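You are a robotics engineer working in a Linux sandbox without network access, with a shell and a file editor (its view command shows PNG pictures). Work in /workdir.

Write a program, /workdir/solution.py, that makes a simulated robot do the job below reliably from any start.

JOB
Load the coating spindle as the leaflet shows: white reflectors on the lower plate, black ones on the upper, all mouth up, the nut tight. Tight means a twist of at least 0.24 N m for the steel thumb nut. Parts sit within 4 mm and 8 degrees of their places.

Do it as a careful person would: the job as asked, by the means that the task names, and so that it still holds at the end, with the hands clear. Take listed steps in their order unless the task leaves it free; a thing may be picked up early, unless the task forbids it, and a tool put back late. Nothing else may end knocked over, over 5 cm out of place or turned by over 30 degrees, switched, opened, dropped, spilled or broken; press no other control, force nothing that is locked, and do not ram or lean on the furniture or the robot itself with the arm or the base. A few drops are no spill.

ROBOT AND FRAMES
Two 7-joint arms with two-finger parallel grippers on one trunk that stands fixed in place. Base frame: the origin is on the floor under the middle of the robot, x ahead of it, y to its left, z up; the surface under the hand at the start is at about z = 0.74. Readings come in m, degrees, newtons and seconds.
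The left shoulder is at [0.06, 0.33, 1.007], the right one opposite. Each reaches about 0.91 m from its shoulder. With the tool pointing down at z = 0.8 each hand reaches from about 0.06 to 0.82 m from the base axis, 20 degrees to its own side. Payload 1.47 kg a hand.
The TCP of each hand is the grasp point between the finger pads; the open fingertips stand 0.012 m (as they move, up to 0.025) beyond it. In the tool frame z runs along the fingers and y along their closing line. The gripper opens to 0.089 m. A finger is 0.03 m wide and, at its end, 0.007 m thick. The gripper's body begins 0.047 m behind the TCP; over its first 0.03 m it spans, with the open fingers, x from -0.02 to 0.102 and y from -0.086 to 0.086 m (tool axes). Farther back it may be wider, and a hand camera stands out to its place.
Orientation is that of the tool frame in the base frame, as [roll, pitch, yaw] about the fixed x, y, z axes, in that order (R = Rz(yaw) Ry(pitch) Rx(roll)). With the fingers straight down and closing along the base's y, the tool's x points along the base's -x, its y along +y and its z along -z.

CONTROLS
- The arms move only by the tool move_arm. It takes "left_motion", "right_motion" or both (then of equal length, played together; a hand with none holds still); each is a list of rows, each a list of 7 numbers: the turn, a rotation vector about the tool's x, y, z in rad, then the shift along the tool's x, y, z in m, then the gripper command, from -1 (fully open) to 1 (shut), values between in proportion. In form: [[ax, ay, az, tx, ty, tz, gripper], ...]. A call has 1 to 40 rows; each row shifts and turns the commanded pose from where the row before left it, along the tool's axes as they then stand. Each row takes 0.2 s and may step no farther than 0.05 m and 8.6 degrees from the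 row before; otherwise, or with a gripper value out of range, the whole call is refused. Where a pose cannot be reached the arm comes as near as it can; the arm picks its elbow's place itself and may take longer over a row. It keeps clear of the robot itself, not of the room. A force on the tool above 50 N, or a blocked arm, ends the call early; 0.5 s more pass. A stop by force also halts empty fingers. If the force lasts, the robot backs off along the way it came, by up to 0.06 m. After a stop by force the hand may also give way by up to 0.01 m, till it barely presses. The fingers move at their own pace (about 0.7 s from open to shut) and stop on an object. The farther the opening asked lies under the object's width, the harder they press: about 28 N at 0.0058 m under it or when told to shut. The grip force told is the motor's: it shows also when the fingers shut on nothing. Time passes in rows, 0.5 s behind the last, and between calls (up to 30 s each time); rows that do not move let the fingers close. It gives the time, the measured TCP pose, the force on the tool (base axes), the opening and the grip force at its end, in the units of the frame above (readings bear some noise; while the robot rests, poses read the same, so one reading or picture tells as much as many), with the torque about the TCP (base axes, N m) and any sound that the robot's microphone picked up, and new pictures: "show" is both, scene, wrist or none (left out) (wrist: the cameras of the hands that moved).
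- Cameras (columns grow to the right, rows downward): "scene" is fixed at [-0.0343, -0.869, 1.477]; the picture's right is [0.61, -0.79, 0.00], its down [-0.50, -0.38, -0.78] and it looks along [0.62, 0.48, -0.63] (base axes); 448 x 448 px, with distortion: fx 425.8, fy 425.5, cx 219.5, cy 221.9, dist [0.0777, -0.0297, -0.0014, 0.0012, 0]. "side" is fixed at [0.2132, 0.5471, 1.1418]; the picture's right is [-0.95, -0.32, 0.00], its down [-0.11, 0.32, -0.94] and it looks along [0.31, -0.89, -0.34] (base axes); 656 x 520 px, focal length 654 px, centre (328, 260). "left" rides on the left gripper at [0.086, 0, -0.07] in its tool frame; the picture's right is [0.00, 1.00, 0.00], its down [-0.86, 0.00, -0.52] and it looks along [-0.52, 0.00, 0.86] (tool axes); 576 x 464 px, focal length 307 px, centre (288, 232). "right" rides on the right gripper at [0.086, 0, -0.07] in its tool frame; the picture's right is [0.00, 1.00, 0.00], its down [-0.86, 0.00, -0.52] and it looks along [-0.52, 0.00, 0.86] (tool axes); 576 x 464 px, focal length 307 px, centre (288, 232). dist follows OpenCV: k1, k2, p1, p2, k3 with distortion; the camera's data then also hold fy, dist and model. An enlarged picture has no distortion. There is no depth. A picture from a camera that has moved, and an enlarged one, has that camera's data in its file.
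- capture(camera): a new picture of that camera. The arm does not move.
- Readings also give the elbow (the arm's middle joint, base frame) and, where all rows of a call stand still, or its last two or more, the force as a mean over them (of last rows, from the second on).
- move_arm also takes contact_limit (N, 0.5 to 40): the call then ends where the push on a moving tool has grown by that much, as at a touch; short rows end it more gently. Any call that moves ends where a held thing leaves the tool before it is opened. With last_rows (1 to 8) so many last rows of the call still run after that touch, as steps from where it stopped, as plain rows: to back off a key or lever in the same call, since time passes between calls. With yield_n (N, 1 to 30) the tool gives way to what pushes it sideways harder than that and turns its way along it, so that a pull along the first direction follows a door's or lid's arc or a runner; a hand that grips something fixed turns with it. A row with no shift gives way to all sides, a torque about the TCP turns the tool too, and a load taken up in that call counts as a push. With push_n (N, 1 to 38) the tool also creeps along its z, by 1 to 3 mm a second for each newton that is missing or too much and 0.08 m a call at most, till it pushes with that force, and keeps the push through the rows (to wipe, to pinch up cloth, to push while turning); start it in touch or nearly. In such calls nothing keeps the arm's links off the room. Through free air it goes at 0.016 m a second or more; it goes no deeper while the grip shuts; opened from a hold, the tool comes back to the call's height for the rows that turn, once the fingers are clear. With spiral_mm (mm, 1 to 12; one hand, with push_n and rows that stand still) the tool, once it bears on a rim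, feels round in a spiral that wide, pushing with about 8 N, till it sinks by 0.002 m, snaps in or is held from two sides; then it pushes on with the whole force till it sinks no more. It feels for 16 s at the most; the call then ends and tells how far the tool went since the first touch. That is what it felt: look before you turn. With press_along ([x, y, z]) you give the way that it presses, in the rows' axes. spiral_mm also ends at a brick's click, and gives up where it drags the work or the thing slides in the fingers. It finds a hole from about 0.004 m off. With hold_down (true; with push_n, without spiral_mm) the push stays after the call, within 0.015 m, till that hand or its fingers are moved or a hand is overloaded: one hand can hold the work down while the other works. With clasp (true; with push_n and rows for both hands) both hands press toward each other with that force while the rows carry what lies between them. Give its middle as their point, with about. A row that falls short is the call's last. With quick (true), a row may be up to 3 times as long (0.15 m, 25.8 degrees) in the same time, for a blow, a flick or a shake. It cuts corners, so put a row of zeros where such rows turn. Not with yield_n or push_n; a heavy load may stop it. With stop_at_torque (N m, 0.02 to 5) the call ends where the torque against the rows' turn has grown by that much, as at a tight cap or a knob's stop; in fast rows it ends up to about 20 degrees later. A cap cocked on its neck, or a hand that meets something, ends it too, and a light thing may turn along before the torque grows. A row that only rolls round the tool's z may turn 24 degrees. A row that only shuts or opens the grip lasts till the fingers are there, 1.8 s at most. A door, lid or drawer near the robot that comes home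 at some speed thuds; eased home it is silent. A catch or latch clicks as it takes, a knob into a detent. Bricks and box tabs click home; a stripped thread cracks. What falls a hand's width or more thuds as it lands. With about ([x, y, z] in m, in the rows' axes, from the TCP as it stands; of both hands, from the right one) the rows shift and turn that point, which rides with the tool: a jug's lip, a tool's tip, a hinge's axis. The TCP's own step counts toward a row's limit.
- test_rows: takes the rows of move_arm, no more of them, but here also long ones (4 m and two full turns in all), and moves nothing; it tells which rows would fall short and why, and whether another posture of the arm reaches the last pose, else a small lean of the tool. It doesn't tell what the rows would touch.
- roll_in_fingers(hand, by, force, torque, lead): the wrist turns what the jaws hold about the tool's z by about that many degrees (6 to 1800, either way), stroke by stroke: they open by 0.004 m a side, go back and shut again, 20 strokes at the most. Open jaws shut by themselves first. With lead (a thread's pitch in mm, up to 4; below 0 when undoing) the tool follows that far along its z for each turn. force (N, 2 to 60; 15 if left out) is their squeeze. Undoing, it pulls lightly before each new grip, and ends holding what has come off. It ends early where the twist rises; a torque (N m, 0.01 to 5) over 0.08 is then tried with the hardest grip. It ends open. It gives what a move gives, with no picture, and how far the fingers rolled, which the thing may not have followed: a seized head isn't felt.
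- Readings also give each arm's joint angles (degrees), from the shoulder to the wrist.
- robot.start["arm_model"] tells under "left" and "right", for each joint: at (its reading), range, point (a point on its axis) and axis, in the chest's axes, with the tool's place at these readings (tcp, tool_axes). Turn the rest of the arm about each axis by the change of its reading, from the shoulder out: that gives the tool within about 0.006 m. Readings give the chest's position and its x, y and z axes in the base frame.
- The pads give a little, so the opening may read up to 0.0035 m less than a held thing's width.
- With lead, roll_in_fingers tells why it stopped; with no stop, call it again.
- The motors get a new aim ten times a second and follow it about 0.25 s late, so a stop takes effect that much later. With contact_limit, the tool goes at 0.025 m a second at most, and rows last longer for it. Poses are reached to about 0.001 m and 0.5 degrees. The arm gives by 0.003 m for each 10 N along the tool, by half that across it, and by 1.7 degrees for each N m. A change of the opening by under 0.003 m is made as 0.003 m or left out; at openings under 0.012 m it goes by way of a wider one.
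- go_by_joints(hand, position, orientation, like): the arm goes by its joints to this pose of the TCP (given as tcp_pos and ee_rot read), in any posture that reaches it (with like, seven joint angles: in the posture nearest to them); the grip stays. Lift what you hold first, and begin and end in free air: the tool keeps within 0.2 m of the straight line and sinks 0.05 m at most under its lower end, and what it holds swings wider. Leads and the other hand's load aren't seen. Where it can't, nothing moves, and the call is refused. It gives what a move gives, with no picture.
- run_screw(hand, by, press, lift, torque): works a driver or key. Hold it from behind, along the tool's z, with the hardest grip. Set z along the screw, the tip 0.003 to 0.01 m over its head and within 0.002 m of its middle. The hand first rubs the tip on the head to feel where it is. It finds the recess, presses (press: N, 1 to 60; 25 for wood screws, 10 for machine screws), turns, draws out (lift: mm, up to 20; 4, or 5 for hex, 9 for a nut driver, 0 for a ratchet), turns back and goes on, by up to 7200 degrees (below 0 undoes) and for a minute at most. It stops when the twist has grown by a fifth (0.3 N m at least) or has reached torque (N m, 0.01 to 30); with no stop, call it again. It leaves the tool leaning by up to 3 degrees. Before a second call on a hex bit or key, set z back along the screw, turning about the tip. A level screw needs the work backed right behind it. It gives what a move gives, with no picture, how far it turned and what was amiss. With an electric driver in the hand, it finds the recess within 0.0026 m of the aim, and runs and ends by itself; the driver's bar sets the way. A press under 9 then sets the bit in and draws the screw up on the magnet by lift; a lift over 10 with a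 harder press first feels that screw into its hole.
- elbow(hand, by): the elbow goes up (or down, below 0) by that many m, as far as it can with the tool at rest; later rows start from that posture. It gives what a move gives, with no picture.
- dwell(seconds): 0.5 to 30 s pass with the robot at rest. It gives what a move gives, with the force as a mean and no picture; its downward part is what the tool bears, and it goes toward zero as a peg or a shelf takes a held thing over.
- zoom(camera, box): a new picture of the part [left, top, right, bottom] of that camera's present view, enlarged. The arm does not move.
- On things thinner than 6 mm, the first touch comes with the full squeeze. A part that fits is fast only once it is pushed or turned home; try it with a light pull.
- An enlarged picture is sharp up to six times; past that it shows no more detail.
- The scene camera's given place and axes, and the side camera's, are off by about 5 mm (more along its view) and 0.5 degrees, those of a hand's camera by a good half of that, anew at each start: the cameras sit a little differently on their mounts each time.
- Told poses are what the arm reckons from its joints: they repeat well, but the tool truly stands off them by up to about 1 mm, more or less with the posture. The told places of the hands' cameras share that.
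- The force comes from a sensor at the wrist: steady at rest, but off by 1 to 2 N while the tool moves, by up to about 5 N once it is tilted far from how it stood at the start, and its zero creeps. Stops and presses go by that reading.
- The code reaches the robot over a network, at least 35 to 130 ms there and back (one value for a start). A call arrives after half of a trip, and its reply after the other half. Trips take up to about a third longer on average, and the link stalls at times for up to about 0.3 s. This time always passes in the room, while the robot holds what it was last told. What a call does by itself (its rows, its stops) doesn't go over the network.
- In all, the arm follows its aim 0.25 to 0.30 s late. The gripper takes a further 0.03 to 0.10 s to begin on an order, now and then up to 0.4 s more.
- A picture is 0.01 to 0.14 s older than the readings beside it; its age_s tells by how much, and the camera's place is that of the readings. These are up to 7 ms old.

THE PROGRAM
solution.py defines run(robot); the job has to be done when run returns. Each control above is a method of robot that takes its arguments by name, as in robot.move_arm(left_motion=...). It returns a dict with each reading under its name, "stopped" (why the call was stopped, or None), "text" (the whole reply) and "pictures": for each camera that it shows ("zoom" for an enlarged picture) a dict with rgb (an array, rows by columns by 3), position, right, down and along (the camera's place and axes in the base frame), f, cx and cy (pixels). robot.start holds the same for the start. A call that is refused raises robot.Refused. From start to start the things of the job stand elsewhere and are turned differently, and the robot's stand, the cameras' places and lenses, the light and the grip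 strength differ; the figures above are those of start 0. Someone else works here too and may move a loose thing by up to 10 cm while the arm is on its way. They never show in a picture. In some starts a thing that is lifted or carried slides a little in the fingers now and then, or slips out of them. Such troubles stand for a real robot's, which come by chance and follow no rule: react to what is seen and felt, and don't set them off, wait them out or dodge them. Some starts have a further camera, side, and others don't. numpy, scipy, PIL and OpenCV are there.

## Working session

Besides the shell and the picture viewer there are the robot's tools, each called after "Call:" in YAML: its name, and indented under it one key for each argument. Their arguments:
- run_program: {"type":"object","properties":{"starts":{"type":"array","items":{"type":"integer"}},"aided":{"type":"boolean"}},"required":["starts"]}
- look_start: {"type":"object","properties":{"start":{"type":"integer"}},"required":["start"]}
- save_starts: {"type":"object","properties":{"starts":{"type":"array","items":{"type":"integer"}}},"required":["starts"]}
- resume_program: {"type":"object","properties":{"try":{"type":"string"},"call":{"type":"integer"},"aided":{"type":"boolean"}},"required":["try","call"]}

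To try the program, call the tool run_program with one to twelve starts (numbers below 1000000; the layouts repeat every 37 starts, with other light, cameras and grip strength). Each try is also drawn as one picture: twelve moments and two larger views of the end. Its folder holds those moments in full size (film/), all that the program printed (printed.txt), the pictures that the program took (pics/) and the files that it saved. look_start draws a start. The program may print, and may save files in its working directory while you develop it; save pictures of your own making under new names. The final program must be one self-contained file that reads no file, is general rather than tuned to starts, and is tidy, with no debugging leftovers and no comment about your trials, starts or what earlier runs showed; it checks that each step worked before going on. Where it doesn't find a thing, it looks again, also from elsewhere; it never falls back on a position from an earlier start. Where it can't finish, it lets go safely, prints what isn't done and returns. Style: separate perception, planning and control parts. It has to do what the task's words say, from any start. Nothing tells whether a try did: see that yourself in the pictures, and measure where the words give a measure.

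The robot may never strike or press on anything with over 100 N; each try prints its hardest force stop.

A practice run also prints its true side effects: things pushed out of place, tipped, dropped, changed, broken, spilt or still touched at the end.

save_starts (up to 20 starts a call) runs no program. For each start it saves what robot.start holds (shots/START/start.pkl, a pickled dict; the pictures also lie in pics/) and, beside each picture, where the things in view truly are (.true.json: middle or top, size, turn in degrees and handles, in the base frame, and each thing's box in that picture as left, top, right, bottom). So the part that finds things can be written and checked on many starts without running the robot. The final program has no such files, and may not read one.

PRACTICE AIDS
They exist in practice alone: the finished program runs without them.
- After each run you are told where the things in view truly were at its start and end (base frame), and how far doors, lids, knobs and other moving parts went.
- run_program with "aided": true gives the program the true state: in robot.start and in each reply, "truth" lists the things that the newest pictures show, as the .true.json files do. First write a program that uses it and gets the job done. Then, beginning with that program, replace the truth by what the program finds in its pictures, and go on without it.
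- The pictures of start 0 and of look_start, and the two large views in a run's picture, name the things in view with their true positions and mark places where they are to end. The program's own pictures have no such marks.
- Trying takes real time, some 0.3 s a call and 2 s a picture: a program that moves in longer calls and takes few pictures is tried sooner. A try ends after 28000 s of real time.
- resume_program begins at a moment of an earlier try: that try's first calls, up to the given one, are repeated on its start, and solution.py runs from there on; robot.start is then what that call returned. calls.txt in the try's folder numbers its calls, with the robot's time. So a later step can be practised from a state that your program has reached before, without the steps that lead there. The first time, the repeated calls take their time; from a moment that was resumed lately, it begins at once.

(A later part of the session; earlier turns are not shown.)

```bash
cd /workdir && cat src/b_view.py src/b2_spot.py
```

```text
# ====================================================================================== perception

@dataclass
class Camera:
    """A pinhole camera on a hand. Pixel (0, 0) is the middle of the first pixel."""
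    pose: Frame
    f: float
    centre: np.ndarray
    size: np.ndarray
    hand: Hand

    def project(self, points):
        local = self.pose.local(points)
        return self.f * local[..., :2] / np.maximum(local[..., 2:], MM) + self.centre

    def scale(self, point):
        """Pixels to the metre at that point."""
        return self.f / max(self.pose.local(point)[2], 0.02)

    def normals(self, points, tangents):
        step = self.project(points + 0.1 * MM * tangents) - self.project(points)
        return step[:, ::-1] * [1, -1] / (np.linalg.norm(step, axis=1, keepdims=True) + 1e-9)

    def shows(self, points, border=3):
        """Which points lie inside the picture and not behind the fingers."""
        pixels = self.project(points)
        inside = ((pixels > border) & (pixels < self.size - 1 - border)).all(1)
        return inside & ~self.hand.hides(points, self.pose.p)


class View(Camera):
    """A picture, with the camera that took it."""

    def __init__(self, picture, hand, mount_error):
        self.rgb = np.asarray(picture["rgb"], np.uint8)
        axes = Rotation.from_matrix(np.c_[picture["right"], picture["down"], picture["along"]]).as_matrix()
        self.told = Frame(np.array(picture["position"]), axes)
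        super().__init__(self.told @ ORIGIN.nudged(mount_error), picture["f"],
                         np.array([picture["cx"], picture["cy"]]) - 0.5, np.array(self.rgb.shape[1::-1]), hand)
        self.table_colour = np.median(self.rgb[:self.size[1] * 5 // 8:4, ::4].reshape(-1, 3), axis=0)
        self.gradients = {}

    def edge_strength(self, pixels, normals, blur, levelled=False):
        """The change of colour across the normals: in units of the grain, or levelled to 0..1."""
        if blur not in self.gradients:
            smooth = cv2.GaussianBlur(np.sqrt(self.rgb.astype(np.float32)), (0, 0), blur)
            dx, dy = cv2.Sobel(smooth, -1, 1, 0), cv2.Sobel(smooth, -1, 0, 1)
            grain = np.percentile(np.linalg.norm(dx[::3, ::3], axis=2), 40) + 0.03 / blur
            strongest = cv2.dilate(np.sqrt((dx * dx + dy * dy).sum(2)), np.ones((5, 5)))
            self.gradients[blur] = dx / grain, dy / grain, strongest / grain
        dx, dy, strongest = (cv2.remap(image, pixels.astype(np.float32), None, cv2.INTER_LINEAR)
                             for image in self.gradients[blur])
        strength = np.linalg.norm(dx * normals[..., :1] + dy * normals[..., 1:], axis=-1)
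        return (strength / (strongest + 3)) ** 2 if levelled else strength

    def tint(self, points):
        """The colour at the points against the table's, in logarithms: brightness and yellowness."""
        pixels = self.project(points[self.shows(points)]).round().astype(int)
        if len(pixels) < len(points) / 3:
            return np.nan, np.nan
        colour = np.log((np.median(self.rgb[pixels[:, 1], pixels[:, 0]], axis=0) + 6) / (self.table_colour + 6))
        return colour.mean(), colour[0] - colour[2]


def visible_edges(view, shape, pose):
    return view.shows(pose.apply(shape.points)) & ~shape.hides(shape.points, pose.local(view.pose.p))


@dataclass
class EdgeMatch:
    """Edge points of a shape, and where one view shows them."""
    view: View
    index: np.ndarray
    points: np.ndarray
    pixels: np.ndarray
    normals: np.ndarray
    weights: np.ndarray
    sought: int

    def misses(self, pose):
        """How far, in millimetres, the shape's edges at that pose lie from those in the picture."""
        off = ((self.view.project(pose.apply(self.points)) - self.pixels) * self.normals).sum(1)
        return off / self.view.scale(pose.p) / MM


def match_edges(view, shape, pose, reach):
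    """For each visible edge point, the nearest clear edge of the picture within reach of it."""
    index = np.flatnonzero(visible_edges(view, shape, pose))
    points = pose.apply(shape.points[index])
    pixels, normals = view.project(points), view.normals(points, shape.tangents[index] @ pose.R.T)
    span = max(reach * view.scale(pose.p), 1.5)
    offsets = np.linspace(-span, span, 21)
    if not len(index):
        return EdgeMatch(view, index, points, pixels, normals, np.zeros(0), 0)
    strength = view.edge_strength(pixels[:, None] + offsets[:, None] * normals[:, None], normals[:, None],
                                  0.9 if span < 7 else 1.6)
    left, mid, right = strength[:, :-2], strength[:, 1:-1], strength[:, 2:]
    peaks = np.where((mid > left) & (mid >= right), mid * np.exp(-(offsets[1:-1] / span) ** 2), 0)
    rows, best = np.arange(len(index)), peaks.argmax(1)
    left, mid, right = left[rows, best], mid[rows, best], right[rows, best]
    found = (peaks[rows, best] > 0) & (mid > 3)
    offset = offsets[best + 1] + 0.05 * span * (left - right) / np.minimum(left - 2 * mid + right, -1e-6)
    pixels = pixels + offset[:, None] * normals
    return EdgeMatch(view, index[found], shape.points[index[found]], pixels[found], normals[found],
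                     (mid / (mid + 8))[found], len(index))



@dataclass
class Fit:
    """A shape's pose as measured, and how well the picture bears out its visible edges, from 0 to 1."""
    pose: Frame
    score: float
    seen: int


def best_shift(view, shape, pose, reach, axes=np.eye(3)):
    """The pose, shifted within reach along the first two axes, at which most edges meet the picture's."""
    seen = visible_edges(view, shape, pose)
    if not seen.any():
        return pose, 0.0
    points = pose.apply(shape.points[seen])
    normals = view.normals(points, shape.tangents[seen] @ pose.R.T)
    span = reach * view.scale(pose.p)
    steps = np.linspace(-reach, reach, 2 * int(np.clip(span, 3, 14)) + 1)
    shifts = np.stack(np.meshgrid(steps, steps), -1).reshape(-1, 2) @ axes[:, :2].T
    pixels = view.project(points + shifts[:, None])
    score = view.edge_strength(pixels, normals, 0.9 if span < 16 else 1.6, levelled=True).mean(1)
    return pose.shifted(shifts[score.argmax()]), score.max()


def edge_score(view, shape, pose):
    """How well the picture shows the shape's visible edges at that pose, from 0 to 1."""
    seen = visible_edges(view, shape, pose)
    if not seen.any():
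        return 0.0
    points = pose.apply(shape.points[seen])
    normals = view.normals(points, shape.tangents[seen] @ pose.R.T)
    slack = np.linspace(-0.2 * MM, 0.2 * MM, 7)[:, None, None] * view.scale(pose.p)
    return float(view.edge_strength(view.project(points) + slack * normals, normals, 0.9, levelled=True).max(0).mean())


def best_yaw(view, shape, pose, reach):
    """The same for a shape with a square's symmetry, which may be turned any way."""
    turned = [Frame(pose.p, pose.R @ turn("z", yaw)) for yaw in range(-45, 45, 3)]
    return max((best_shift(view, shape, each, reach) for each in turned), key=lambda found: found[1])


def fit_shape(view, shape, guess, doubt, reach=1.2 * MM, axes=np.eye(3)):
    """Moves the shape from the guess onto the pictures' edges.

    doubt is how far off the guess may be: three shifts along the axes and three turns about them.
    """
    def moved(x):
        return guess.nudged(np.r_[axes @ (x * doubt)[:3], axes @ (x * doubt)[3:]])

    x = np.zeros(6)
    for width in np.geomspace(reach, 0.5 * MM, 4):
        match = match_edges(view, shape, moved(x), width)
        for _ in range(3):
            misses = match.misses(moved(x))
            slopes = np.array([match.misses(moved(x + step)) - misses for step in 1e-3 * np.eye(6)]) / 1e-3
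            trust = 10 * match.weights / (1 + (misses / (0.5 * width / MM)) ** 2) ** 2
            x = x - np.linalg.solve(slopes * trust @ slopes.T + np.eye(6), slopes * trust @ misses + x)
    return Fit(moved(x), edge_score(view, shape, moved(x)), match.sought)


def flatten(view, z, cell):
    """The picture laid flat on the level plane at height z: its grid, its colours and where it shows."""
    eye = view.pose.p
    span = min(1.2 * (eye[2] - z) + 0.05, 0.4)
    steps = np.arange(-span, span, cell)
    grid = np.stack(np.meshgrid(eye[0] + steps, eye[1] + steps, [z]), -1)[:, :, 0]
    blur = max(0.45 * cell * view.f / (eye[2] - z), 0.5)
    colours = cv2.remap(cv2.GaussianBlur(view.rgb.astype(np.float32), (0, 0), blur),
                        view.project(grid).astype(np.float32), None, cv2.INTER_LINEAR, borderMode=cv2.BORDER_REPLICATE)
    coarse = grid[::4, ::4]
    shown = view.shows(coarse.reshape(-1, 3)).reshape(coarse.shape[:2]).astype(np.uint8)
    return grid, colours, cv2.resize(shown, grid.shape[1::-1], interpolation=cv2.INTER_NEAREST) > 0


def find_circles(view, radius, z):
    """The middles of what may be level circles of that radius and height."""
    cell = max(0.8 * MM, radius / 32)
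    grid, colours, shown = flatten(view, z, cell)
    if shown.sum() < 100:
        return []
    smooth = cv2.GaussianBlur(np.sqrt(colours), (0, 0), 0.8)
    dx, dy = cv2.Sobel(smooth, -1, 1, 0), cv2.Sobel(smooth, -1, 0, 1)
    xx, yy, xy = (dx * dx).sum(2), (dy * dy).sum(2), (dx * dy).sum(2)
    weight = shown / (xx + yy + 6 * np.median((xx + yy)[shown]) + 0.02)
    u, v = np.meshgrid(*[np.arange(-int(radius / cell) - 2, int(radius / cell) + 3)] * 2)
    rim = np.exp(-(np.hypot(u, v) - radius / cell) ** 2)
    rim, angle = rim / rim.sum(), 2 * np.arctan2(v, u)

    def gather(image, kernel):
        return cv2.filter2D(image.astype(np.float32), -1, kernel, borderType=cv2.BORDER_CONSTANT)

    score = gather((xx - yy) * weight, rim * np.cos(angle)) + gather(2 * xy * weight, rim * np.sin(angle))
    score /= np.maximum(gather(shown, rim), 0.75)
    peaks = (score > 0.45) & (score == cv2.dilate(score, np.ones((11, 11))))
    return list(grid[peaks])


def looks_like(view, kind, pose):
    """Whether the colours at that place suit the kind."""
    def tint(radius, z):
        return view.tint(pose.apply(circle(radius, z)[0] * MM))

    if kind is SPINDLE:
        return tint(40, 16)[1] < -0.18
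    if kind is PLATE:
        pegs = view.tint(pose.apply((PEGS[:, None] + circle(4, 9)[0] * MM).reshape(-1, 3)))
        return pegs[1] > 0.5 and abs(tint(30, 13)[1]) < 0.35
    if kind is SPACER:
        return tint(10.2, 22)[1] > 0.45 and tint(15, 22)[1] < 0.6 * tint(10.2, 22)[1]
    if kind is RING:
        return min(tint(8, 10)[1], tint(14.5, 10)[1]) > 0.6
    if kind is BLACK:
        return tint(20, 33)[0] < -0.68
    if kind is WHITE:
        return tint(20, 33)[0] >= -0.68 and abs(tint(20, 33)[1]) < 0.35
    top, hole = tint(9, 14), tint(2, 14)
    return abs(top[1]) < 0.35 and top[0] > -0.9 and hole[0] < top[0] - 0.15


UPRIGHT = np.array([5 * MM, 5 * MM, 0.01 * MM, 1e-5, 1e-5, 0.1])


def fit_upright(view, kind, place):
    """A part of that kind standing near that place."""
    pose, _ = best_shift(view, kind.shape, Frame(place), 6 * MM)
    if kind is PLATE:
        pose, _ = best_yaw(view, kind.shape, pose, 1.5 * MM)
    return fit_shape(view, kind.shape, pose, UPRIGHT)


def fit_shaft(view, guess, reach):
    """The spindle's pose, from the tip of its shaft and the top of its square."""
    corners = [guess.shifted(reach / 2 * np.array([x, y, 0])) for x in (-1, 1) for y in (-1, 1)]
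    pose, _ = max((best_shift(view, SHAFT, corner, reach / 2) for corner in corners), key=lambda found: found[1])
    pose, _ = best_yaw(view, SHAFT, pose, 0.6 * MM)
    return fit_shape(view, SHAFT, pose, np.array([2 * MM, 2 * MM, 1.5 * MM, 1e-5, 1e-5, 0.1]), 0.7 * MM)


def fit_mark(view, shape, guess):
    """A peg or the shaft's tip, whose place is roughly known."""
    pose, _ = best_shift(view, shape, guess, (4 if shape is PEG else 1.5) * MM)
    return fit_shape(view, shape, pose, UPRIGHT, 0.6 * MM)


def fit_held(view, kind, guess):
    """The pose of the part in the fingers, which is roughly known."""
    view.hand = replace(view.hand, held=None)
    pose, _ = best_shift(view, kind.shape, guess, 2.5 * MM)
    doubt = np.array([2 * MM, 2 * MM, 2 * MM, 0.02, 0.05, 0.02])
    return fit_shape(view, kind.shape, pose, doubt, 1.0 * MM, view.hand.pose.R)


def find_held(view, kind, guess):
    """The rough pose of a part that may have slid far along the pads, or swung between them."""
    view.hand = replace(view.hand, held=None)
    axes, pinch = view.hand.pose.R, Frame(np.array([0, 0, kind.shape.height - 5 * MM]))
    swung = [(guess @ pinch).nudged(np.r_[0, 0, 0, np.radians(angle) * axes[:, 1]]) @ pinch.inverse()
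             for angle in range(-24, 25, 4)]
    pose, _ = max((best_shift(view, kind.shape, each, 12 * MM, axes[:, ::2]) for each in swung), key=lambda found: found[1])
    return best_yaw(view, kind.shape, pose, 1.5 * MM)[0] if kind is PLATE else pose


def fit_on_thread(view, seat):
    """The nut, somewhere between the shaft's tip and its seat."""
    along_shaft = np.c_[UP, 0.1 * view.pose.R[:, 0]]
    pose, _ = best_shift(view, NUT.shape, seat.shifted(4 * MM * UP), 6 * MM, along_shaft)
    return fit_shape(view, NUT.shape, pose, np.array([0.3 * MM, 0.3 * MM, 3 * MM, 1e-5, 1e-5, 1e-5]), 0.8 * MM)


def in_plain_view(view, scene, kind, place):
    """Whether most of the outline of such a part would show, standing there."""
    outline = place + circle(*kind.outline)[0][::3] * MM
    shown = view.shows(outline)
    return shown.mean() > 0.75 and (shown & ~scene.hides(outline, view.pose.p)).mean() > 0.75


def spot_parts(view, scene, kinds=KINDS[1:]):
    """The parts that stand upright on the table in this view."""
    found = []
    for kind in kinds:
        radius, height = np.array(kind.outline) * MM
        for middle in find_circles(view, radius, scene.table + height):
            place = middle - height * UP
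            if scene.is_free(place) and in_plain_view(view, scene, kind, place):
                fit = fit_upright(view, kind, place)
                if fit.score > 0.36 and looks_like(view, kind, fit.pose):
                    found.append(Part(kind, fit.pose, fit.score))
    kept = []
    for part in sorted(found, key=lambda each: -each.score):
        if not any(part.overlaps(other) for other in kept):
            kept.append(part)
    return kept


def update_scene(scene, view):
    """Brings the loose parts up to date with a view; tells whether any has come or gone."""
    spotted, before = spot_parts(view, scene), list(scene.loose)
    for part in before:
        again = [new for new in spotted if new.kind is part.kind and new.distance(part.pose.p) < 12 * MM]
        if again:
            spotted.remove(again[0])
            part.pose, part.score = again[0].pose, max(part.score, again[0].score)
            part.sightings.append(Sighting.of(view, part.pose.p + part.kind.outline[1] * MM * UP))
        elif in_plain_view(view, scene, part.kind, part.pose.p):
            fit = fit_upright(view, part.kind, part.pose.p)
            if fit.score < 0.28 or any(new.overlaps(part) for new in spotted):
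                scene.loose.remove(part)
                dbg('   GONE', part.kind.name, part.pose.p * 1000, fit.score) #DBG
    for new in spotted:
        if all(new.score > old.score for old in scene.loose if old.overlaps(new)):
            new.sightings.append(Sighting.of(view, new.pose.p + new.kind.outline[1] * MM * UP))
            dbg('   NEW', new.kind.name, new.pose.p * 1000, new.score, [old.kind.name for old in scene.loose if old.overlaps(new)]) #DBG
            scene.loose = [old for old in scene.loose if not old.overlaps(new)] + [new]
    return scene.loose != before


def find_leaflet(views, table):
    """The middle of the leaflet's white lower edge, with x pointing behind it; None if it isn't seen."""
    cell = 2 * MM
    grid = np.stack(np.meshgrid(np.arange(0.4, 1.15, cell), np.arange(-1.0, 0.6, cell), [table]), -1)[:, :, 0]
    steps, counts = np.zeros(grid.shape[:2], np.float32), np.zeros(grid.shape[:2], np.float32)
    for view in views:
        shown = view.shows(grid[::4, ::4].reshape(-1, 3), 12).reshape(grid[::4, ::4].shape[:2]).astype(np.uint8)
        shown = cv2.resize(shown, grid.shape[1::-1], interpolation=cv2.INTER_NEAREST)
        white = cv2.remap(np.log(view.rgb.min(2) + np.float32(6)), view.project(grid).astype(np.float32), None,
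                          cv2.INTER_LINEAR)
        white = np.pad(white, ((0, 0), (6, 2)), mode="edge")
        beyond, before = np.maximum(white[:, 7:-1], white[:, 8:]), np.maximum(white[:, 4:-4], white[:, :-8])
        steps += shown * (np.clip(beyond - before, 0, 0.25) / 0.25 - 0.3)
        counts += shown
    steps /= np.maximum(counts, 1)
    best, leaflet = 0.35, None
    for yaw in np.arange(-20, 20.1, 0.5):
        half = (LEAFLET_WIDTH / 2 / cell * toward(yaw + 90)[:2]).round().astype(int)
        line = cv2.line(np.zeros((241, 241), np.float32), tuple(120 - half), tuple(120 + half), 1)
        score = cv2.filter2D(steps, -1, line / line.sum(), borderType=cv2.BORDER_CONSTANT)
        if score.max() > best:
            best, leaflet = score.max(), Frame(grid.reshape(-1, 3)[score.argmax()], turn("z", yaw))
    return leaflet


@dataclass
class Sighting:
    """Where a camera, at its told pose, saw a point at a known height."""
    told: Frame
    slope: np.ndarray
    height: float
    doubt: float

    @classmethod
    def of(cls, view, point, height=None):
        local = view.pose.local(point)
        return cls(view.told, local[:2] / local[2], height or point[2], np.hypot(0.25 / view.f, 0.08 * MM / local[2]))


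def calibrate(parts):
    """How the camera sits off its told place, from parts seen from several sides; also sets their places."""
    marks = [(i, sighting) for i, part in enumerate(parts) for sighting in part.sightings]
    if not marks:
        return np.zeros(6)
    index = np.array([i for i, _ in marks])
    eyes, axes = np.array([s.told.p for _, s in marks]), np.array([s.told.R for _, s in marks])
    slopes, heights, doubts = (np.array([getattr(s, name) for _, s in marks]) for name in ("slope", "height", "doubt"))
    station = np.unique(eyes.round(3), axis=0, return_inverse=True)[1].ravel()
    places = np.array([part.pose.p[:2] for part in parts])
    mount_doubt = np.r_[[3 * MM] * 3, [np.radians(0.4)] * 3]

    def unpack(x):
        shifts, arm_errors = np.split(x[7:], [2 * len(parts)])
        return x[:6] * mount_doubt, x[6] * MM, shifts.reshape(-1, 2) * 0.02, arm_errors.reshape(-1, 3) * 0.4 * MM

    def misses(x):
        mount, rise, shifts, arm_errors = unpack(x)
        points = np.c_[(places + shifts)[index], heights + rise]
        local = ORIGIN.nudged(mount).local(np.einsum("ni,nij->nj", points - eyes - arm_errors[station], axes))
        off = ((local[:, :2] / local[:, 2:] - slopes) / doubts[:, None]).ravel()
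        return np.r_[2 * np.sign(off) * np.sqrt(np.log1p((off / 2) ** 2)), x]

    mount, _, shifts, _ = unpack(least_squares(misses, np.zeros(7 + 2 * len(parts) + 3 * (station.max() + 1))).x)
    for part, place in zip(parts, places + shifts):
        part.pose = Frame(np.r_[place, part.pose.p[2]], part.pose.R)
    return mount
```

```bash
cd /workdir && cat src/c_kin.py src/d_plan.py
```

```text
class Kinematics:
    """One arm's joints. Every method works on a stack of joint vectors or poses."""

    def __init__(self, start, side):
        model = start["arm_model"][side]
        chest = Frame(np.array(start["chest position"]), np.array(start["chest axes"]).T)
        axes = np.array(model["axis"]) @ chest.R.T
        self.axes = axes / np.linalg.norm(axes, axis=1, keepdims=True)
        self.points = chest.apply(model["point"])
        self.zero = np.radians(model["at"])
        self.limits = np.radians(model["range"])
        tool = Rotation.from_matrix(np.array(model["tool_axes"]).T).as_matrix()
        self.tool = chest @ Frame(np.array(model["tcp"]), tool)
        self.shoulder = self.points[0]
        self.sense = np.sign(self.axes[0, 2])

    def forward(self, q):
        """The tool's places and axes, the Jacobians, and the points of the joints."""
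        R, shift = np.tile(np.eye(3), (len(q), 1, 1)), np.zeros((len(q), 3))
        axes, points = [], []
        for i in range(7):
            axes.append(R @ self.axes[i])
            points.append(R @ self.points[i] + shift)
            R = R @ Rotation.from_rotvec(np.outer(q[:, i] - self.zero[i], self.axes[i])).as_matrix()
            shift = points[-1] - R @ self.points[i]
        axes, points = np.stack(axes, 1), np.stack(points, 1)
        p = R @ self.tool.p + shift
        jacobian = np.concatenate([np.cross(axes, p[:, None] - points), axes], 2).transpose(0, 2, 1)
        return p, R @ self.tool.R, jacobian, points

    def slack(self, q):
        """Degrees left to the nearest joint limit or to the fully stretched elbow."""
        room = np.degrees(np.minimum(q - self.limits[:, 0], self.limits[:, 1] - q)).min(1)
        return np.minimum(room - 4, np.degrees(q[:, 3]) - 28)

    def upright(self, p, R):
        """The postures that reach these poses with the elbow up and the forearm little rolled, and which ones do."""
        out = p - 0.2 * R[:, :, 2] - self.shoulder
        radial = np.arctan2(out[:, 1], out[:, 0])
        heading = np.arctan2(R[:, 0, 1], -R[:, 1, 1])
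        q = np.tile(np.radians([0.0, 25, 0, 95, 0, 55, 0]), (len(p), 1))
        q[:, 0] = self.sense * radial
        q[:, 6] = self.sense * wrap(radial - heading, 2 * np.pi)
        for strength in [1.0] * 8 + [0.1] * 5 + [0.01] * 5 + [0.0] * 5:
            at, axes, jacobian, _ = self.forward(q)
            miss = np.hstack([p - at, Rotation.from_matrix(R @ axes.transpose(0, 2, 1)).as_rotvec()])
            pull, across = strength * np.array([0, 0, 0.02, 0, 0.002, 0, 0]), jacobian.transpose(0, 2, 1)
            damping = (2e-5 + 0.05 * (miss ** 2).sum(1))[:, None, None] * np.eye(7) + np.diag(pull)
            q = q + np.linalg.solve(across @ jacobian + damping, across @ miss[..., None] - (pull * q)[..., None])[..., 0]
        at, axes, _, _ = self.forward(q)
        reached = (np.linalg.norm(p - at, axis=1) < MM) & (np.abs(R - axes).max((1, 2)) < 0.01)
        return q, reached & (self.slack(q) > 0)


TILTS = np.array([0.0, 15, 25, 35, 44, 52])
HEADINGS = np.arange(-180.0, 180, 15)
HOVER = 0.06
LINK_RADIUS = 0.06


@lru_cache(maxsize=None)
def hand_underside(*openings):
    """Points on the faces of the hand that can come down on something, in the tool frame."""
    points = []
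    for low, high in np.unique(np.vstack([hand_boxes(opening) for opening in openings]), axis=0):
        x, y, z = (np.linspace(a, b, int((b - a) / (9 * MM)) + 2) for a, b in zip(low, high))
        points += [np.stack(np.meshgrid(*face), -1).reshape(-1, 3) for face in ((x, y, z[-1:]), (x[:1], y, z))]
    return np.vstack(points)


def part_underside(part):
    radii = np.arange(part.kind.shape.radius / MM, 0, -9)
    return part.pose.apply(np.vstack([circle(radius, 0)[0][::2] for radius in radii]) * MM)


def grip_place(kind, place, heading, tilt):
    """Where the TCP stands to hold an upright part, with the fingers' lowest corner as low as it may go."""
    width, floor, rise = np.array(kind.grip) * MM
    sin, cos, tip = np.sin(np.radians(tilt)), np.cos(np.radians(tilt)), fingertip(width)
    corner_behind = np.minimum(np.maximum(15 * cos - 10 * sin, 3) * MM, rise * cos / np.maximum(sin, 1e-6))
    ahead, up = 15 * MM * cos - tip * sin - corner_behind, floor + 15 * MM * sin + tip * cos
    return place + ahead[..., None] * toward(heading) + up[..., None] * UP


def grip_pose(kind, place, heading, tilt):
    return Frame(grip_place(kind, place, heading, tilt), tool_axes(heading, tilt))


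def holding_pose(kind, in_hand, to, like, keyed=True):
    """The tool's pose, turned as little as may be from a like one, that stands the held part upright at a pose."""
    yaw = (like @ in_hand).yaw
    if keyed and kind is PLATE:
        yaw -= wrap(yaw - to.yaw, 90)
    return Frame(to.p, turn("z", yaw)) @ in_hand.inverse()


def upper_hull(heights):
    """The lowest profile without dips that lies on or above the heights."""
    steps, corners = np.arange(len(heights)), [0]
    while corners[-1] < steps[-1]:
        i = corners[-1]
        corners.append(i + 1 + np.argmax((heights[i + 1:] - heights[i]) / (steps[i + 1:] - i)))
    return np.interp(steps, corners, heights[corners])


@dataclass
class Transfer:
    """Takes a part to a pose; the hand keeps its tilt, so that the part stays upright."""
    part: Part
    to: Frame
    tilt: float
    pick_heading: float
    place_heading: float
    cost: float
    loads: bool

    def pick(self):
        return grip_pose(self.part.kind, self.part.pose.p, self.pick_heading, self.tilt)

    def place(self):
        return grip_pose(self.part.kind, self.to.p, self.place_heading, self.tilt)


@dataclass
class Route:
    """Tool poses close after one another, with the arm's postures and the points that ride with the tool."""
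    p: np.ndarray
    R: np.ndarray
    q: np.ndarray
    underside: np.ndarray

    @property
    def top(self):
        return self.p[:, 2].max()

    def pose(self, i):
        return Frame(self.p[i], self.R[i])


class Planner:
    """Chooses grips and routes for one arm. The hand comes down and goes up vertically."""

    def __init__(self, kinematics):
        self.kinematics = kinematics

    def link_lift(self, scene, q):
        """How far the forearm and the wrist must rise in these postures to be clear."""
        p, R, _, joints = self.kinematics.forward(q)
        elbow, wrist, palm = joints[:, 3], joints[:, 5], p - 0.17 * R[:, :, 2]
        links = np.vstack([np.linspace(elbow, wrist, 9), np.linspace(wrist, palm, 4)]).swapaxes(0, 1)
        return np.maximum(scene.lift(links, LINK_RADIUS), scene.table + LINK_RADIUS - links[..., 2].min(1))

    def postures(self, scene, p, R):
        """The postures for these poses, whether they are reached, and how far the links must rise to be clear."""
        q, reached = self.kinematics.upright(p, R)
        off_the_trunk = np.hypot(*self.kinematics.forward(q)[3][:, 5, :2].T) > 0.22
        return q, reached & off_the_trunk, self.link_lift(scene, q)

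    def has_room(self, scene, pose, kind):
        """Whether the hand reaches the pose and has room there to take or leave such a part."""
        _, reached, lift = self.postures(scene, pose.p[None], pose.R[None])
        points = pose.apply(hand_underside(kind.width, kind.opening))
        return reached[0] and lift[0] < 0 and scene.lift(points, 1.5 * MM) < 0 and points[:, 2].min() > scene.table

    def grip_costs(self, scene, kind, place, turned=0.0):
        """For each tilt and heading, how awkward it is to hold such a part there; infinite where it can't be."""
        tilt, heading = (grid.ravel() for grid in np.meshgrid(TILTS, HEADINGS + turned, indexing="ij"))
        p, R = grip_place(kind, place, heading, tilt), tool_axes(heading, tilt)
        q, reached, lift = self.postures(scene, p, R)
        q_above, reached_above = self.kinematics.upright(p + (HOVER + 0.02) * UP, R)
        able = np.flatnonzero(reached & reached_above & (lift < 0) & (np.abs(q - q_above).max(1) < 0.7))
        costs = np.full(len(p), np.inf)
        if len(able):
            points = p[able, None] + hand_underside(kind.width, kind.opening) @ R[able].swapaxes(1, 2)
            tight = [scene.lift(points, margin * MM) > 0 for margin in (2.5, 6, 12)]
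            slack = np.minimum(self.kinematics.slack(q[able]), self.kinematics.slack(q_above[able]))
            straight_wrist = np.degrees(np.minimum(np.abs(q[able, 5]), np.abs(q_above[able, 5])))
            costs[able] = (np.where(tight[0], np.inf, 4 * tight[1] + 1.5 * tight[2]) + np.abs(q[able, 6]) / 2
                           + np.maximum(20 - slack, 0) / 5 + np.maximum(18 - straight_wrist, 0) / 3)
        return costs.reshape(len(TILTS), len(HEADINGS))

    def transfer(self, scene, part, to, loads):
        """The best way to take the part to that pose with one grip, or None."""
        others, keyed = scene.changed(without=[part]), loads and part.kind is PLATE
        turned = to.yaw - part.pose.yaw if keyed else 0.0
        picks, places = self.grip_costs(others, part.kind, part.pose.p), self.grip_costs(others, part.kind, to.p, turned)
        for heading in part.tried:
            picks[:, np.abs(wrap(HEADINGS - heading)) < 25] += 2
        costs = picks[:, :, None] + places[:, None, :] + (TILTS[:, None, None] / 25) ** 2
        if keyed:
            costs[:, (HEADINGS[:, None] - HEADINGS) % 90 != 0] = np.inf
        if loads and part.kind is NUT:
            costs[1:] = np.inf
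        for _ in range(12):
            tilt, pick, place = np.unravel_index(costs.argmin(), costs.shape)
            if np.isinf(costs.min()):
                break
            move = Transfer(part, to, TILTS[tilt], HEADINGS[pick], HEADINGS[place] + turned, costs.min(), loads)
            if self.route(others, Hand(move.pick(), part.kind.width, part), move.place()):
                return move
            costs[tilt, max(pick - 1, 0):pick + 2, max(place - 1, 0):place + 2] += 3
        return None

    def free_spots(self, scene, part, middle):
        """Roomy places on the table, well within reach and away from the spindle, nearest to the middle first."""
        out, swing = np.meshgrid(np.arange(0.38, 0.63, 0.03), np.arange(-50, 51, 3))
        spots = self.kinematics.shoulder + out.reshape(-1, 1) * toward(swing.ravel())
        spots[:, 2] = scene.table
        radius = part.kind.shape.radius
        roomy = scene.changed(without=[part]).ground(spots, max(radius + 0.02, 0.055)) == 0
        for place in [scene.spindle.pose.p] + scene.blocked:
            roomy &= np.linalg.norm(spots - place, axis=1) > radius + 0.15
        spots = spots[roomy & (spots[:, 0] > 0.33 + radius)]
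        return spots[np.argsort(np.linalg.norm(spots - middle, axis=1))]

    def set_aside(self, scene, part):
        """The best way to take the part to a place where it is easy to take again, or None."""
        for spot in self.free_spots(scene, part, part.pose.p)[:12]:
            move = part.distance(spot) > 0.03 and self.transfer(scene, part, Frame(spot), loads=False)
            if move:
                return move
        return None

    def way_out(self, scene, hand):
        """A way to put down the part that the hand holds, or None."""
        part, heading = hand.held, heading_and_tilt(hand.pose.R)[0]
        in_hand = hand.pose.inverse() @ part.pose
        tilt = heading_and_tilt(holding_pose(part.kind, in_hand, ORIGIN, hand.pose).R)[1]
        for spot in self.free_spots(scene, part, part.pose.p)[:40:2]:
            costs = self.grip_costs(scene, part.kind, spot)[np.abs(TILTS - tilt).argmin()]
            move = Transfer(part, Frame(spot), tilt, heading, HEADINGS[costs.argmin()], costs.min(), loads=False)
            if np.isfinite(move.cost) and self.route(scene, hand, move.place()):
                return move
        return None

    def next_move(self, scene):
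        """The transfer that makes room, or loads the next part, or else brings such a part to a better place."""
        kind, seat = scene.next_seat()
        parts = [part for part in scene.loose if part.kind is kind]
        for moves in ((self.set_aside(scene, part) for part in self.hemmed_in(scene)),
                      (self.transfer(scene, part, seat, loads=True) for part in parts),
                      (self.set_aside(scene, part) for part in parts)):
            if moves := [move for move in moves if move]:
                return min(moves, key=lambda move: move.cost + 10 * move.part.distance(scene.spindle.pose.p))
        return None

    def hemmed_in(self, scene):
        """The loose parts that would be in the way of the load, or out of reach beside it when their turn comes."""
        parts, later = [], scene
        while len(later.loaded) < len(STEPS):
            kind, seat = later.next_seat()
            if all(step[0] is not kind for step in STEPS[len(later.loaded) + 1:]):
                for part in later.loose:
                    gap = part.distance(scene.spindle.pose.p) - part.kind.shape.radius
                    if part.kind is kind and gap < 0.2:
                        costs = self.grip_costs(later.changed(without=[part]), kind, part.pose.p)
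                        if gap < 0.086 or not np.isfinite(costs).any():
                            parts.append(part)
                later = later.changed(without=[part for part in later.loose if part.kind is kind])
            later = later.changed(loaded=[Part(kind, seat)])
        return parts

    def sighting_pose(self, scene, camera_at, entry, mark, target):
        """A pose a little behind and above the entry from which the mark shows past the held part, or None."""
        back = -toward(heading_and_tilt(entry.R)[0])
        steps = sorted(((out, up) for out in np.arange(0, 0.1, 0.01) for up in (0.015, 0.03, 0.045, 0.06)),
                       key=lambda step: np.hypot(*step))
        rim = target.apply(circle(mark.points[:, 0].max() / MM + 3, mark.height / MM)[0] * MM)
        for out, up in steps:
            camera = camera_at(entry.shifted(out * back + up * UP))
            hand = camera.hand
            if camera.shows(rim).all() and not scene.hides(rim, camera.pose.p).any():
                points = np.vstack([hand.pose.apply(hand_underside(round(hand.opening, 3))), part_underside(hand.held)])
                way = np.linspace(points, points - out * back, 6)
                _, reached, lift = self.postures(scene, hand.pose.p[None], hand.pose.R[None])
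                if reached[0] and lift[0] < 0 and scene.lift(way, 3 * MM).max() < 0:
                    return hand.pose
        return None

    def polar(self, pose):
        """Distance and bearing from the shoulder, height, heading against that bearing, and tilt."""
        out, (heading, tilt) = pose.p - self.kinematics.shoulder, heading_and_tilt(pose.R)
        return np.array([np.hypot(*out[:2]), bearing(out), pose.p[2], wrap(heading - bearing(out)), tilt])

    def tracks(self, first, last):
        """Ways from one set of polar values to another: the direct one, then detours."""
        yield [first, last]
        tilt = min(first[4], last[4]) if abs(first[4] - last[4]) < 6 else min(first[4], last[4], 25)
        for out in (0.66, 0.55, 0.75):
            for swing in ((first[3] + last[3]) / 2, last[3], first[3]):
                yield [first, np.array([out, (first[1] + last[1]) / 2, (first[2] + last[2]) / 2, swing, tilt]), last]
            yield [first, np.r_[out, first[1:4], tilt], np.r_[out, last[1:4], tilt], last]

    def route(self, scene, hand, goal, wound=0.0):
        """Poses that lead the hand up, over all that stands in the way, and to above the goal; or None.

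        wound tells which way round the last joint stands when the camera faces the robot.
        """
        first, last = self.polar(hand.pose), self.polar(goal)
        first[3] = wound + wrap(first[3] - wound)
        underside = hand_underside(round(hand.opening, 3))
        if hand.held:
            underside = np.vstack([underside, hand.pose.local(part_underside(hand.held))])
        for margin in (0.02, 0.05):
            best = None
            for stops in self.tracks(first, last):
                route = self.lifted_track(scene, stops, underside, margin)
                if route and (best is None or route.top < best.top - 0.01):
                    best = route
                if best and best.top < max(first[2], last[2], scene.table + 0.2 + margin) + 0.01:
                    break
            if best:
                return best
        return None

    def lifted_track(self, scene, stops, underside, margin):
        """The poses along a track, each as high as it needs to be; None if the arm can't follow them."""
        counts = np.abs(np.diff(stops, axis=0) / [0.012, 1, 0.03, 4, 4]).max(1).astype(int) + 1
        track = np.vstack([np.linspace(a, b, n, endpoint=False) for a, b, n in zip(stops, stops[1:], counts)] + stops[-1:])
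        p = self.kinematics.shoulder + track[:, :1] * toward(track[:, 1])
        p[:, 2], R = track[:, 2], tool_axes(track[:, 1] + track[:, 3], track[:, 4])
        lift = scene.lift_over_all(p[:, None] + underside @ R.swapaxes(1, 2), margin)
        for _ in range(3):
            p[:, 2] = upper_hull(p[:, 2] + np.maximum(lift, 0))
            q, reached, lift = self.postures(scene, p, R)
            lift = np.where(lift > 0, lift + 0.01, 0)
            if not lift.any():
                reached[0] = True
                route = Route(p[reached], R[reached], q[reached], underside)
                return route if reached[-1] and self.can_follow(scene, route) else None
        return None

    def can_follow(self, scene, route):
        at = 0
        while at is not None and at < len(route.q) - 1:
            at = next(self.leg_ends(scene, route, at, route.q[at]), None)
        return at is not None

    def leg_ends(self, scene, route, first, joints):
        """The poses of the route that an even move of the joints reaches with room to spare, farthest first."""
        levers = np.array([0.8, 0.8, 0.45, 0.6, 0.25, 0.25, 0.12])
        for last in np.unique(np.linspace(first + 1, len(route.q) - 1, 8).round().astype(int))[::-1]:
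            count = int(np.linalg.norm(levers * (route.q[last] - joints)) / 0.015) + 3
            q = np.linspace(joints, route.q[last], count)[1:-1]
            p, R, _, _ = self.kinematics.forward(q)
            points = p[:, None] + route.underside @ R.swapaxes(1, 2)
            if scene.lift_over_all(points, 0.012).max() < 0 and self.link_lift(scene, q).max() < 0.005:
                yield last
```

```bash
cd /workdir && cat src/e_arm.py src/z_debug.py
```

```text
# ========================================================================================= control

class Trouble(Exception):
    """A step didn't go as planned; the job looks again and goes on from what it finds."""


class Arm:
    """One arm with its gripper and its camera."""

    def __init__(self, robot, side):
        self.robot, self.side = robot, side
        self.kinematics = Kinematics(robot.start, side)
        self.planner = Planner(self.kinematics)
        self.mount_error = np.zeros(6)
        self.order = -1.0
        self.kind = self.in_hand = None
        self.note(robot.start)
        self.aim = self.pose
        self.lens = View(robot.start["pictures"][side], self.hand(), self.mount_error)
        self.mount = self.pose.inverse() @ self.lens.told

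    def note(self, reply):
        def reading(name):
            return np.array(reply[f"{self.side}_{name}"], float)

        self.pose = Frame(reading("tcp_pos"), Rotation.from_euler("xyz", reading("ee_rot"), degrees=True).as_matrix())
        self.opening, self.moment = float(reading("width")), reading("moment")
        self.joints = np.radians(reading("joint angles"))

    def call(self, control, **arguments):
        try:
            reply = getattr(self.robot, control)(**arguments)
        except self.robot.Refused as refusal:
            raise Trouble(f"{control} was refused: {refusal}") from None
        if f"{self.side}_tcp_pos" in reply:
            self.note(reply)
        dbg_reply(self, reply) #DBG
        return reply

    def hand(self, pose=None):
        pose = pose or self.pose
        return Hand(pose, self.opening, Part(self.kind, pose @ self.in_hand) if self.kind else None)

    def camera(self, pose=None):
        """The camera as it stands with the tool at that pose."""
        place = (pose or self.pose) @ self.mount @ ORIGIN.nudged(self.mount_error)
        return Camera(place, self.lens.f, self.lens.centre, self.lens.size, self.hand(pose))

    def look(self):
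        picture = self.call("capture", camera=self.side)["pictures"][self.side]
        return View(picture, self.hand(), self.mount_error)

    def zoom(self, point, radius):
        """An enlarged picture of what lies within the radius of that point."""
        camera = self.camera()
        share = max(2 * radius * camera.scale(point) / camera.size[1], 1 / 6)
        if share > 0.8:
            return self.look()
        half = np.ceil(share * camera.size / 2)
        middle = np.clip(camera.project(point).round(), half, camera.size - half)
        box = np.r_[middle - half, middle + half].astype(int).tolist()
        picture = self.call("zoom", camera=self.side, box=box)["pictures"]["zoom"]
        return View(picture, self.hand(), self.mount_error)

    def run_rows(self, rows, **options):
        """Plays rows of six numbers with the present grip; tells why they were stopped, if they were."""
        motion = [[*map(float, row), self.order] for row in rows]
        return self.call("move_arm", **{f"{self.side}_motion": motion}, **options)["stopped"]

    def play(self, goal, step, **options):
        """Leads the commanded pose straight to the goal; tells why the move was stopped, if it was."""
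        start, stopped = self.aim, None
        count = int(max(np.linalg.norm(goal.p - start.p) / step, angle_between(goal, start) / 8)) + 1
        turning, shift = Rotation.from_matrix(start.R.T @ goal.R).as_rotvec() / count, start.local(goal.p) / count
        rows = [np.r_[turning, Rotation.from_rotvec(-i * turning).apply(shift)] for i in range(count)]
        while rows and not stopped:
            stopped, rows = self.run_rows(rows[:40], **options), rows[40:]
        self.aim = goal
        if stopped and "contact_limit" in options:
            way = goal.p - start.p
            self.aim = Frame(start.p + way * ((self.pose.p - start.p) @ way) / (way @ way + 1e-12), goal.R)
        elif stopped:
            self.aim = self.pose
        self.check_hold()
        return stopped

    def holds(self, kind):
        return -4.5 * MM < self.opening - kind.width < 2 * MM

    def check_hold(self):
        if self.kind and not self.holds(self.kind):
            kind, self.kind = self.kind, None
            raise Trouble(f"the {kind.name} has left the fingers")

    def move(self, goal, step=0.025):
        stopped = self.play(goal, step)
        if stopped or np.linalg.norm(self.pose.p - goal.p) > 4 * MM:
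            dbg("   SHORT", rel(self.pose, goal), stopped) #DBG
            self.aim = self.pose
            raise Trouble(f"the arm was stopped: {stopped}" if stopped else "the arm falls short of its aim")

    def settle(self, goal):
        """Moves to the pose and works off the play of the joints."""
        self.move(goal, step=0.02)
        for _ in range(4):
            miss = goal.p - self.pose.p
            dbg("   settle", rel(self.pose, goal)) #DBG
            if np.hypot(*miss[:2]) < 0.5 * MM:
                return
            self.move(self.aim.shifted(0.6 * miss * [1, 1, 0]))

    def rise(self, by):
        self.move(self.aim.shifted(by * UP))

    def descend(self, height, beyond=0.0):
        """Goes down slowly to that height and a little beyond, till something is in the way; tells if it got there."""
        before = np.inf
        while self.pose.p[2] < before - MM:
            before = self.pose.p[2]
            goal = Frame(np.r_[self.aim.p[:2], height - beyond], self.aim.R)
            touched = self.play(goal, 0.005, contact_limit=6)
            dbg("   descend", bool(touched), (self.pose.p - goal.p - beyond * UP) * 1000, _LAST["ft_force"], _LAST["grip_force"], self.opening * 1000) #DBG
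            if self.pose.p[2] < height + 1.5 * MM:
                return True
        return False

    def feel_for_hole(self):
        """Bears down lightly and feels round in a spiral till the held part sinks."""
        self.run_rows(np.zeros((5, 6)), push_n=8, spiral_mm=4, press_along=(-UP @ self.aim.R).tolist())
        self.aim = self.pose
        self.check_hold()

    def go_by_joints(self, pose, posture):
        """Goes to the pose in that posture; tells False if the robot finds no such way."""
        angles = Rotation.from_matrix(pose.R).as_euler("xyz", degrees=True)
        try:
            stopped = self.call("go_by_joints", hand=self.side, position=pose.p.tolist(), orientation=angles.tolist(),
                                like=np.degrees(posture).tolist())["stopped"]
        except Trouble:
            dbg("      REFUSED", np.degrees(self.joints).round(), np.degrees(posture).round(), pose.p * 1000, angles) #DBG
            return False
        dbg("      leg", np.degrees(self.joints).round(), np.degrees(self.joints - posture).round()) #DBG
        self.aim = self.pose if stopped else pose
        self.check_hold()
        if stopped:
            raise Trouble(f"the arm was stopped: {stopped}")
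        return True

    def travel(self, scene, goal):
        """Goes up, over all that stands in the way, and down to the goal.

        Joint moves keep the elbow up; a short straight move bridges any place where none will do.
        """
        route = self.planner.route(scene, self.hand(), goal, -self.kinematics.sense * np.degrees(self.joints[6]))
        if route is None:
            raise Trouble("no free way was found")
        dbg("   travel", len(route.p), "top", route.top * 1000, "to", goal.p * 1000, np.array(heading_and_tilt(goal.R))) #DBG
        if route.p[0, 2] > self.pose.p[2] + 3 * MM:
            self.rise(route.p[0, 2] - self.aim.p[2])
        at, last = 0, len(route.p) - 1
        while at < last:
            ends = self.planner.leg_ends(scene, route, at, self.joints)
            reached = next((end for end in ends if self.go_by_joints(route.pose(end), route.q[end])), None)
            at = reached or min(at + 2, last)
            if reached is None:
                dbg("      straight to", at) #DBG
                self.move(route.pose(at))
        if self.aim.p[2] > goal.p[2] + MM:
            self.move(goal)

    def order_opening(self, opening):
        self.kind, self.order = None, float(np.clip(1 - 2 * opening / FULL_OPENING, -1, 1))
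        self.run_rows(np.zeros((1, 6)))

    def open_to(self, opening):
        for _ in range(3):
            self.order_opening(opening)
            if abs(self.opening - opening) < 3.5 * MM:
                return
        raise Trouble("the fingers don't go to the opening asked")

    def open_in_free_air(self, scene, opening):
        """Rises clear of everything before it sets the empty fingers to the opening."""
        if abs(self.opening - opening) > 1.5 * MM:
            lift = scene.lift_over_all(self.pose.apply(hand_underside(round(self.opening, 3), opening)), 0.012)
            if lift > 0:
                self.rise(lift)
            self.open_to(opening)

    def grasp(self, part):
        """Shuts the fingers on the part, and checks that they have it."""
        self.order_opening(part.kind.width - 7 * MM)
        dbg("   grasp", part.kind.name, "w", self.opening * 1000, _LAST["grip_force"], _LAST["ft_force"]) #DBG
        if not self.holds(part.kind):
            self.open_to(part.kind.opening)
            raise Trouble(f"the fingers missed the {part.kind.name}")
        self.kind, self.in_hand = part.kind, self.pose.inverse() @ part.pose

    def roll(self, by, twist):
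        """Turns the nut between the fingers down its thread, and ends open; tells whether it came to a stop."""
        stopped = self.call("roll_in_fingers", hand=self.side, by=by, torque=twist, lead=THREAD_PITCH)["stopped"]
        self.kind, self.aim, self.order = None, self.pose, 1 - 2 * self.opening / FULL_OPENING
        return bool(stopped)

    def twist(self, enough):
        """Turns the hand clockwise in small steps till the twist on what it holds is enough; gives the most it felt."""
        most = 0.0
        for _ in range(20):
            self.move(Frame(self.aim.p, turn("z", -1.5) @ self.aim.R))
            most = max(most, self.moment[2])
            dbg("   twist", self.moment) #DBG
            if most >= enough:
                break
        return most


import pickle as _pickle, time as _time
np.set_printoptions(precision=2, suppress=True, linewidth=200)
_LOG = open("log.txt", "w"); _NOW = [0.0, 0]
def dbg(*a):
    print(f"{_NOW[0]:6.1f} #{_NOW[1]}", *[f"{x:.2f}" if isinstance(x, (float, np.floating)) else x for x in a], file=_LOG, flush=True)
_N = [0]
def dbg_view(view, tag, overlays=()):
    _N[0] += 1
    im = view.rgb[..., ::-1].copy()
    for shape, pose, colour in overlays:
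        pts = pose.apply(shape.points[visible_edges(view, shape, pose)])
        for u in view.project(pts): cv2.circle(im, tuple((u * 16).round().astype(int).tolist()), 14, colour, -1, cv2.LINE_AA, 4)
    cv2.imwrite(f"v{_N[0]:03d}_{tag.replace(' ', '_')}.jpg", im)
    _pickle.dump(dict(png=cv2.imencode(".png", view.rgb)[1], told=(view.told.p, view.told.R), pose=(view.pose.p, view.pose.R), f=view.f, centre=view.centre,
                      hand=(view.hand.pose.p, view.hand.pose.R, view.hand.opening), over=[(o[1].p, o[1].R) for o in overlays], truth=_LAST.get('truth')), open(f"v{_N[0]:03d}.pkl", "wb"))
    dbg("   view", _N[0], tag)
def rel(a, b):
    return np.r_[(a.p - b.p) * 1000, np.degrees(Rotation.from_matrix(a.R @ b.R.T).as_rotvec())]
_LAST = {}; _TRUTH = {}
def dbg_reply(arm, reply):
    _NOW[:] = reply.get("t", _NOW[0]), _NOW[1] + 1
    for name in ("ft_force", "grip_force"): _LAST[name] = reply.get(f"{arm.side}_{name}", _LAST.get(name))
    extra = [l for l in reply.get("text", "").split("\n") if l and not l.startswith(("left_", "right_", "t:", "chest", "right joints", "left joints", "stops so far", "taken", "stopped in row")) and "has an f" not in l or l.startswith("stopped in row") and "as much as was asked" not in l]
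    if extra and reply is not arm.robot.start: dbg("   TEXT", [e[:200] for e in extra])
    truth = reply.get("truth")
    _LAST["truth"] = truth
    for t in truth or []:
        c = np.array(t["centre"]); known = _TRUTH.setdefault(t["name"], [])
        if not any(np.abs(c - k).max() < 0.0025 for k in known):
            known.append(c)
            if _NOW[0] > 50 or t["tilt"]: dbg("   TRUTH", t["name"], c * 1000, "yaw", t["yaw"], "tilt", t["tilt"], "from tcp", arm.pose.local(c) * 1000)
```

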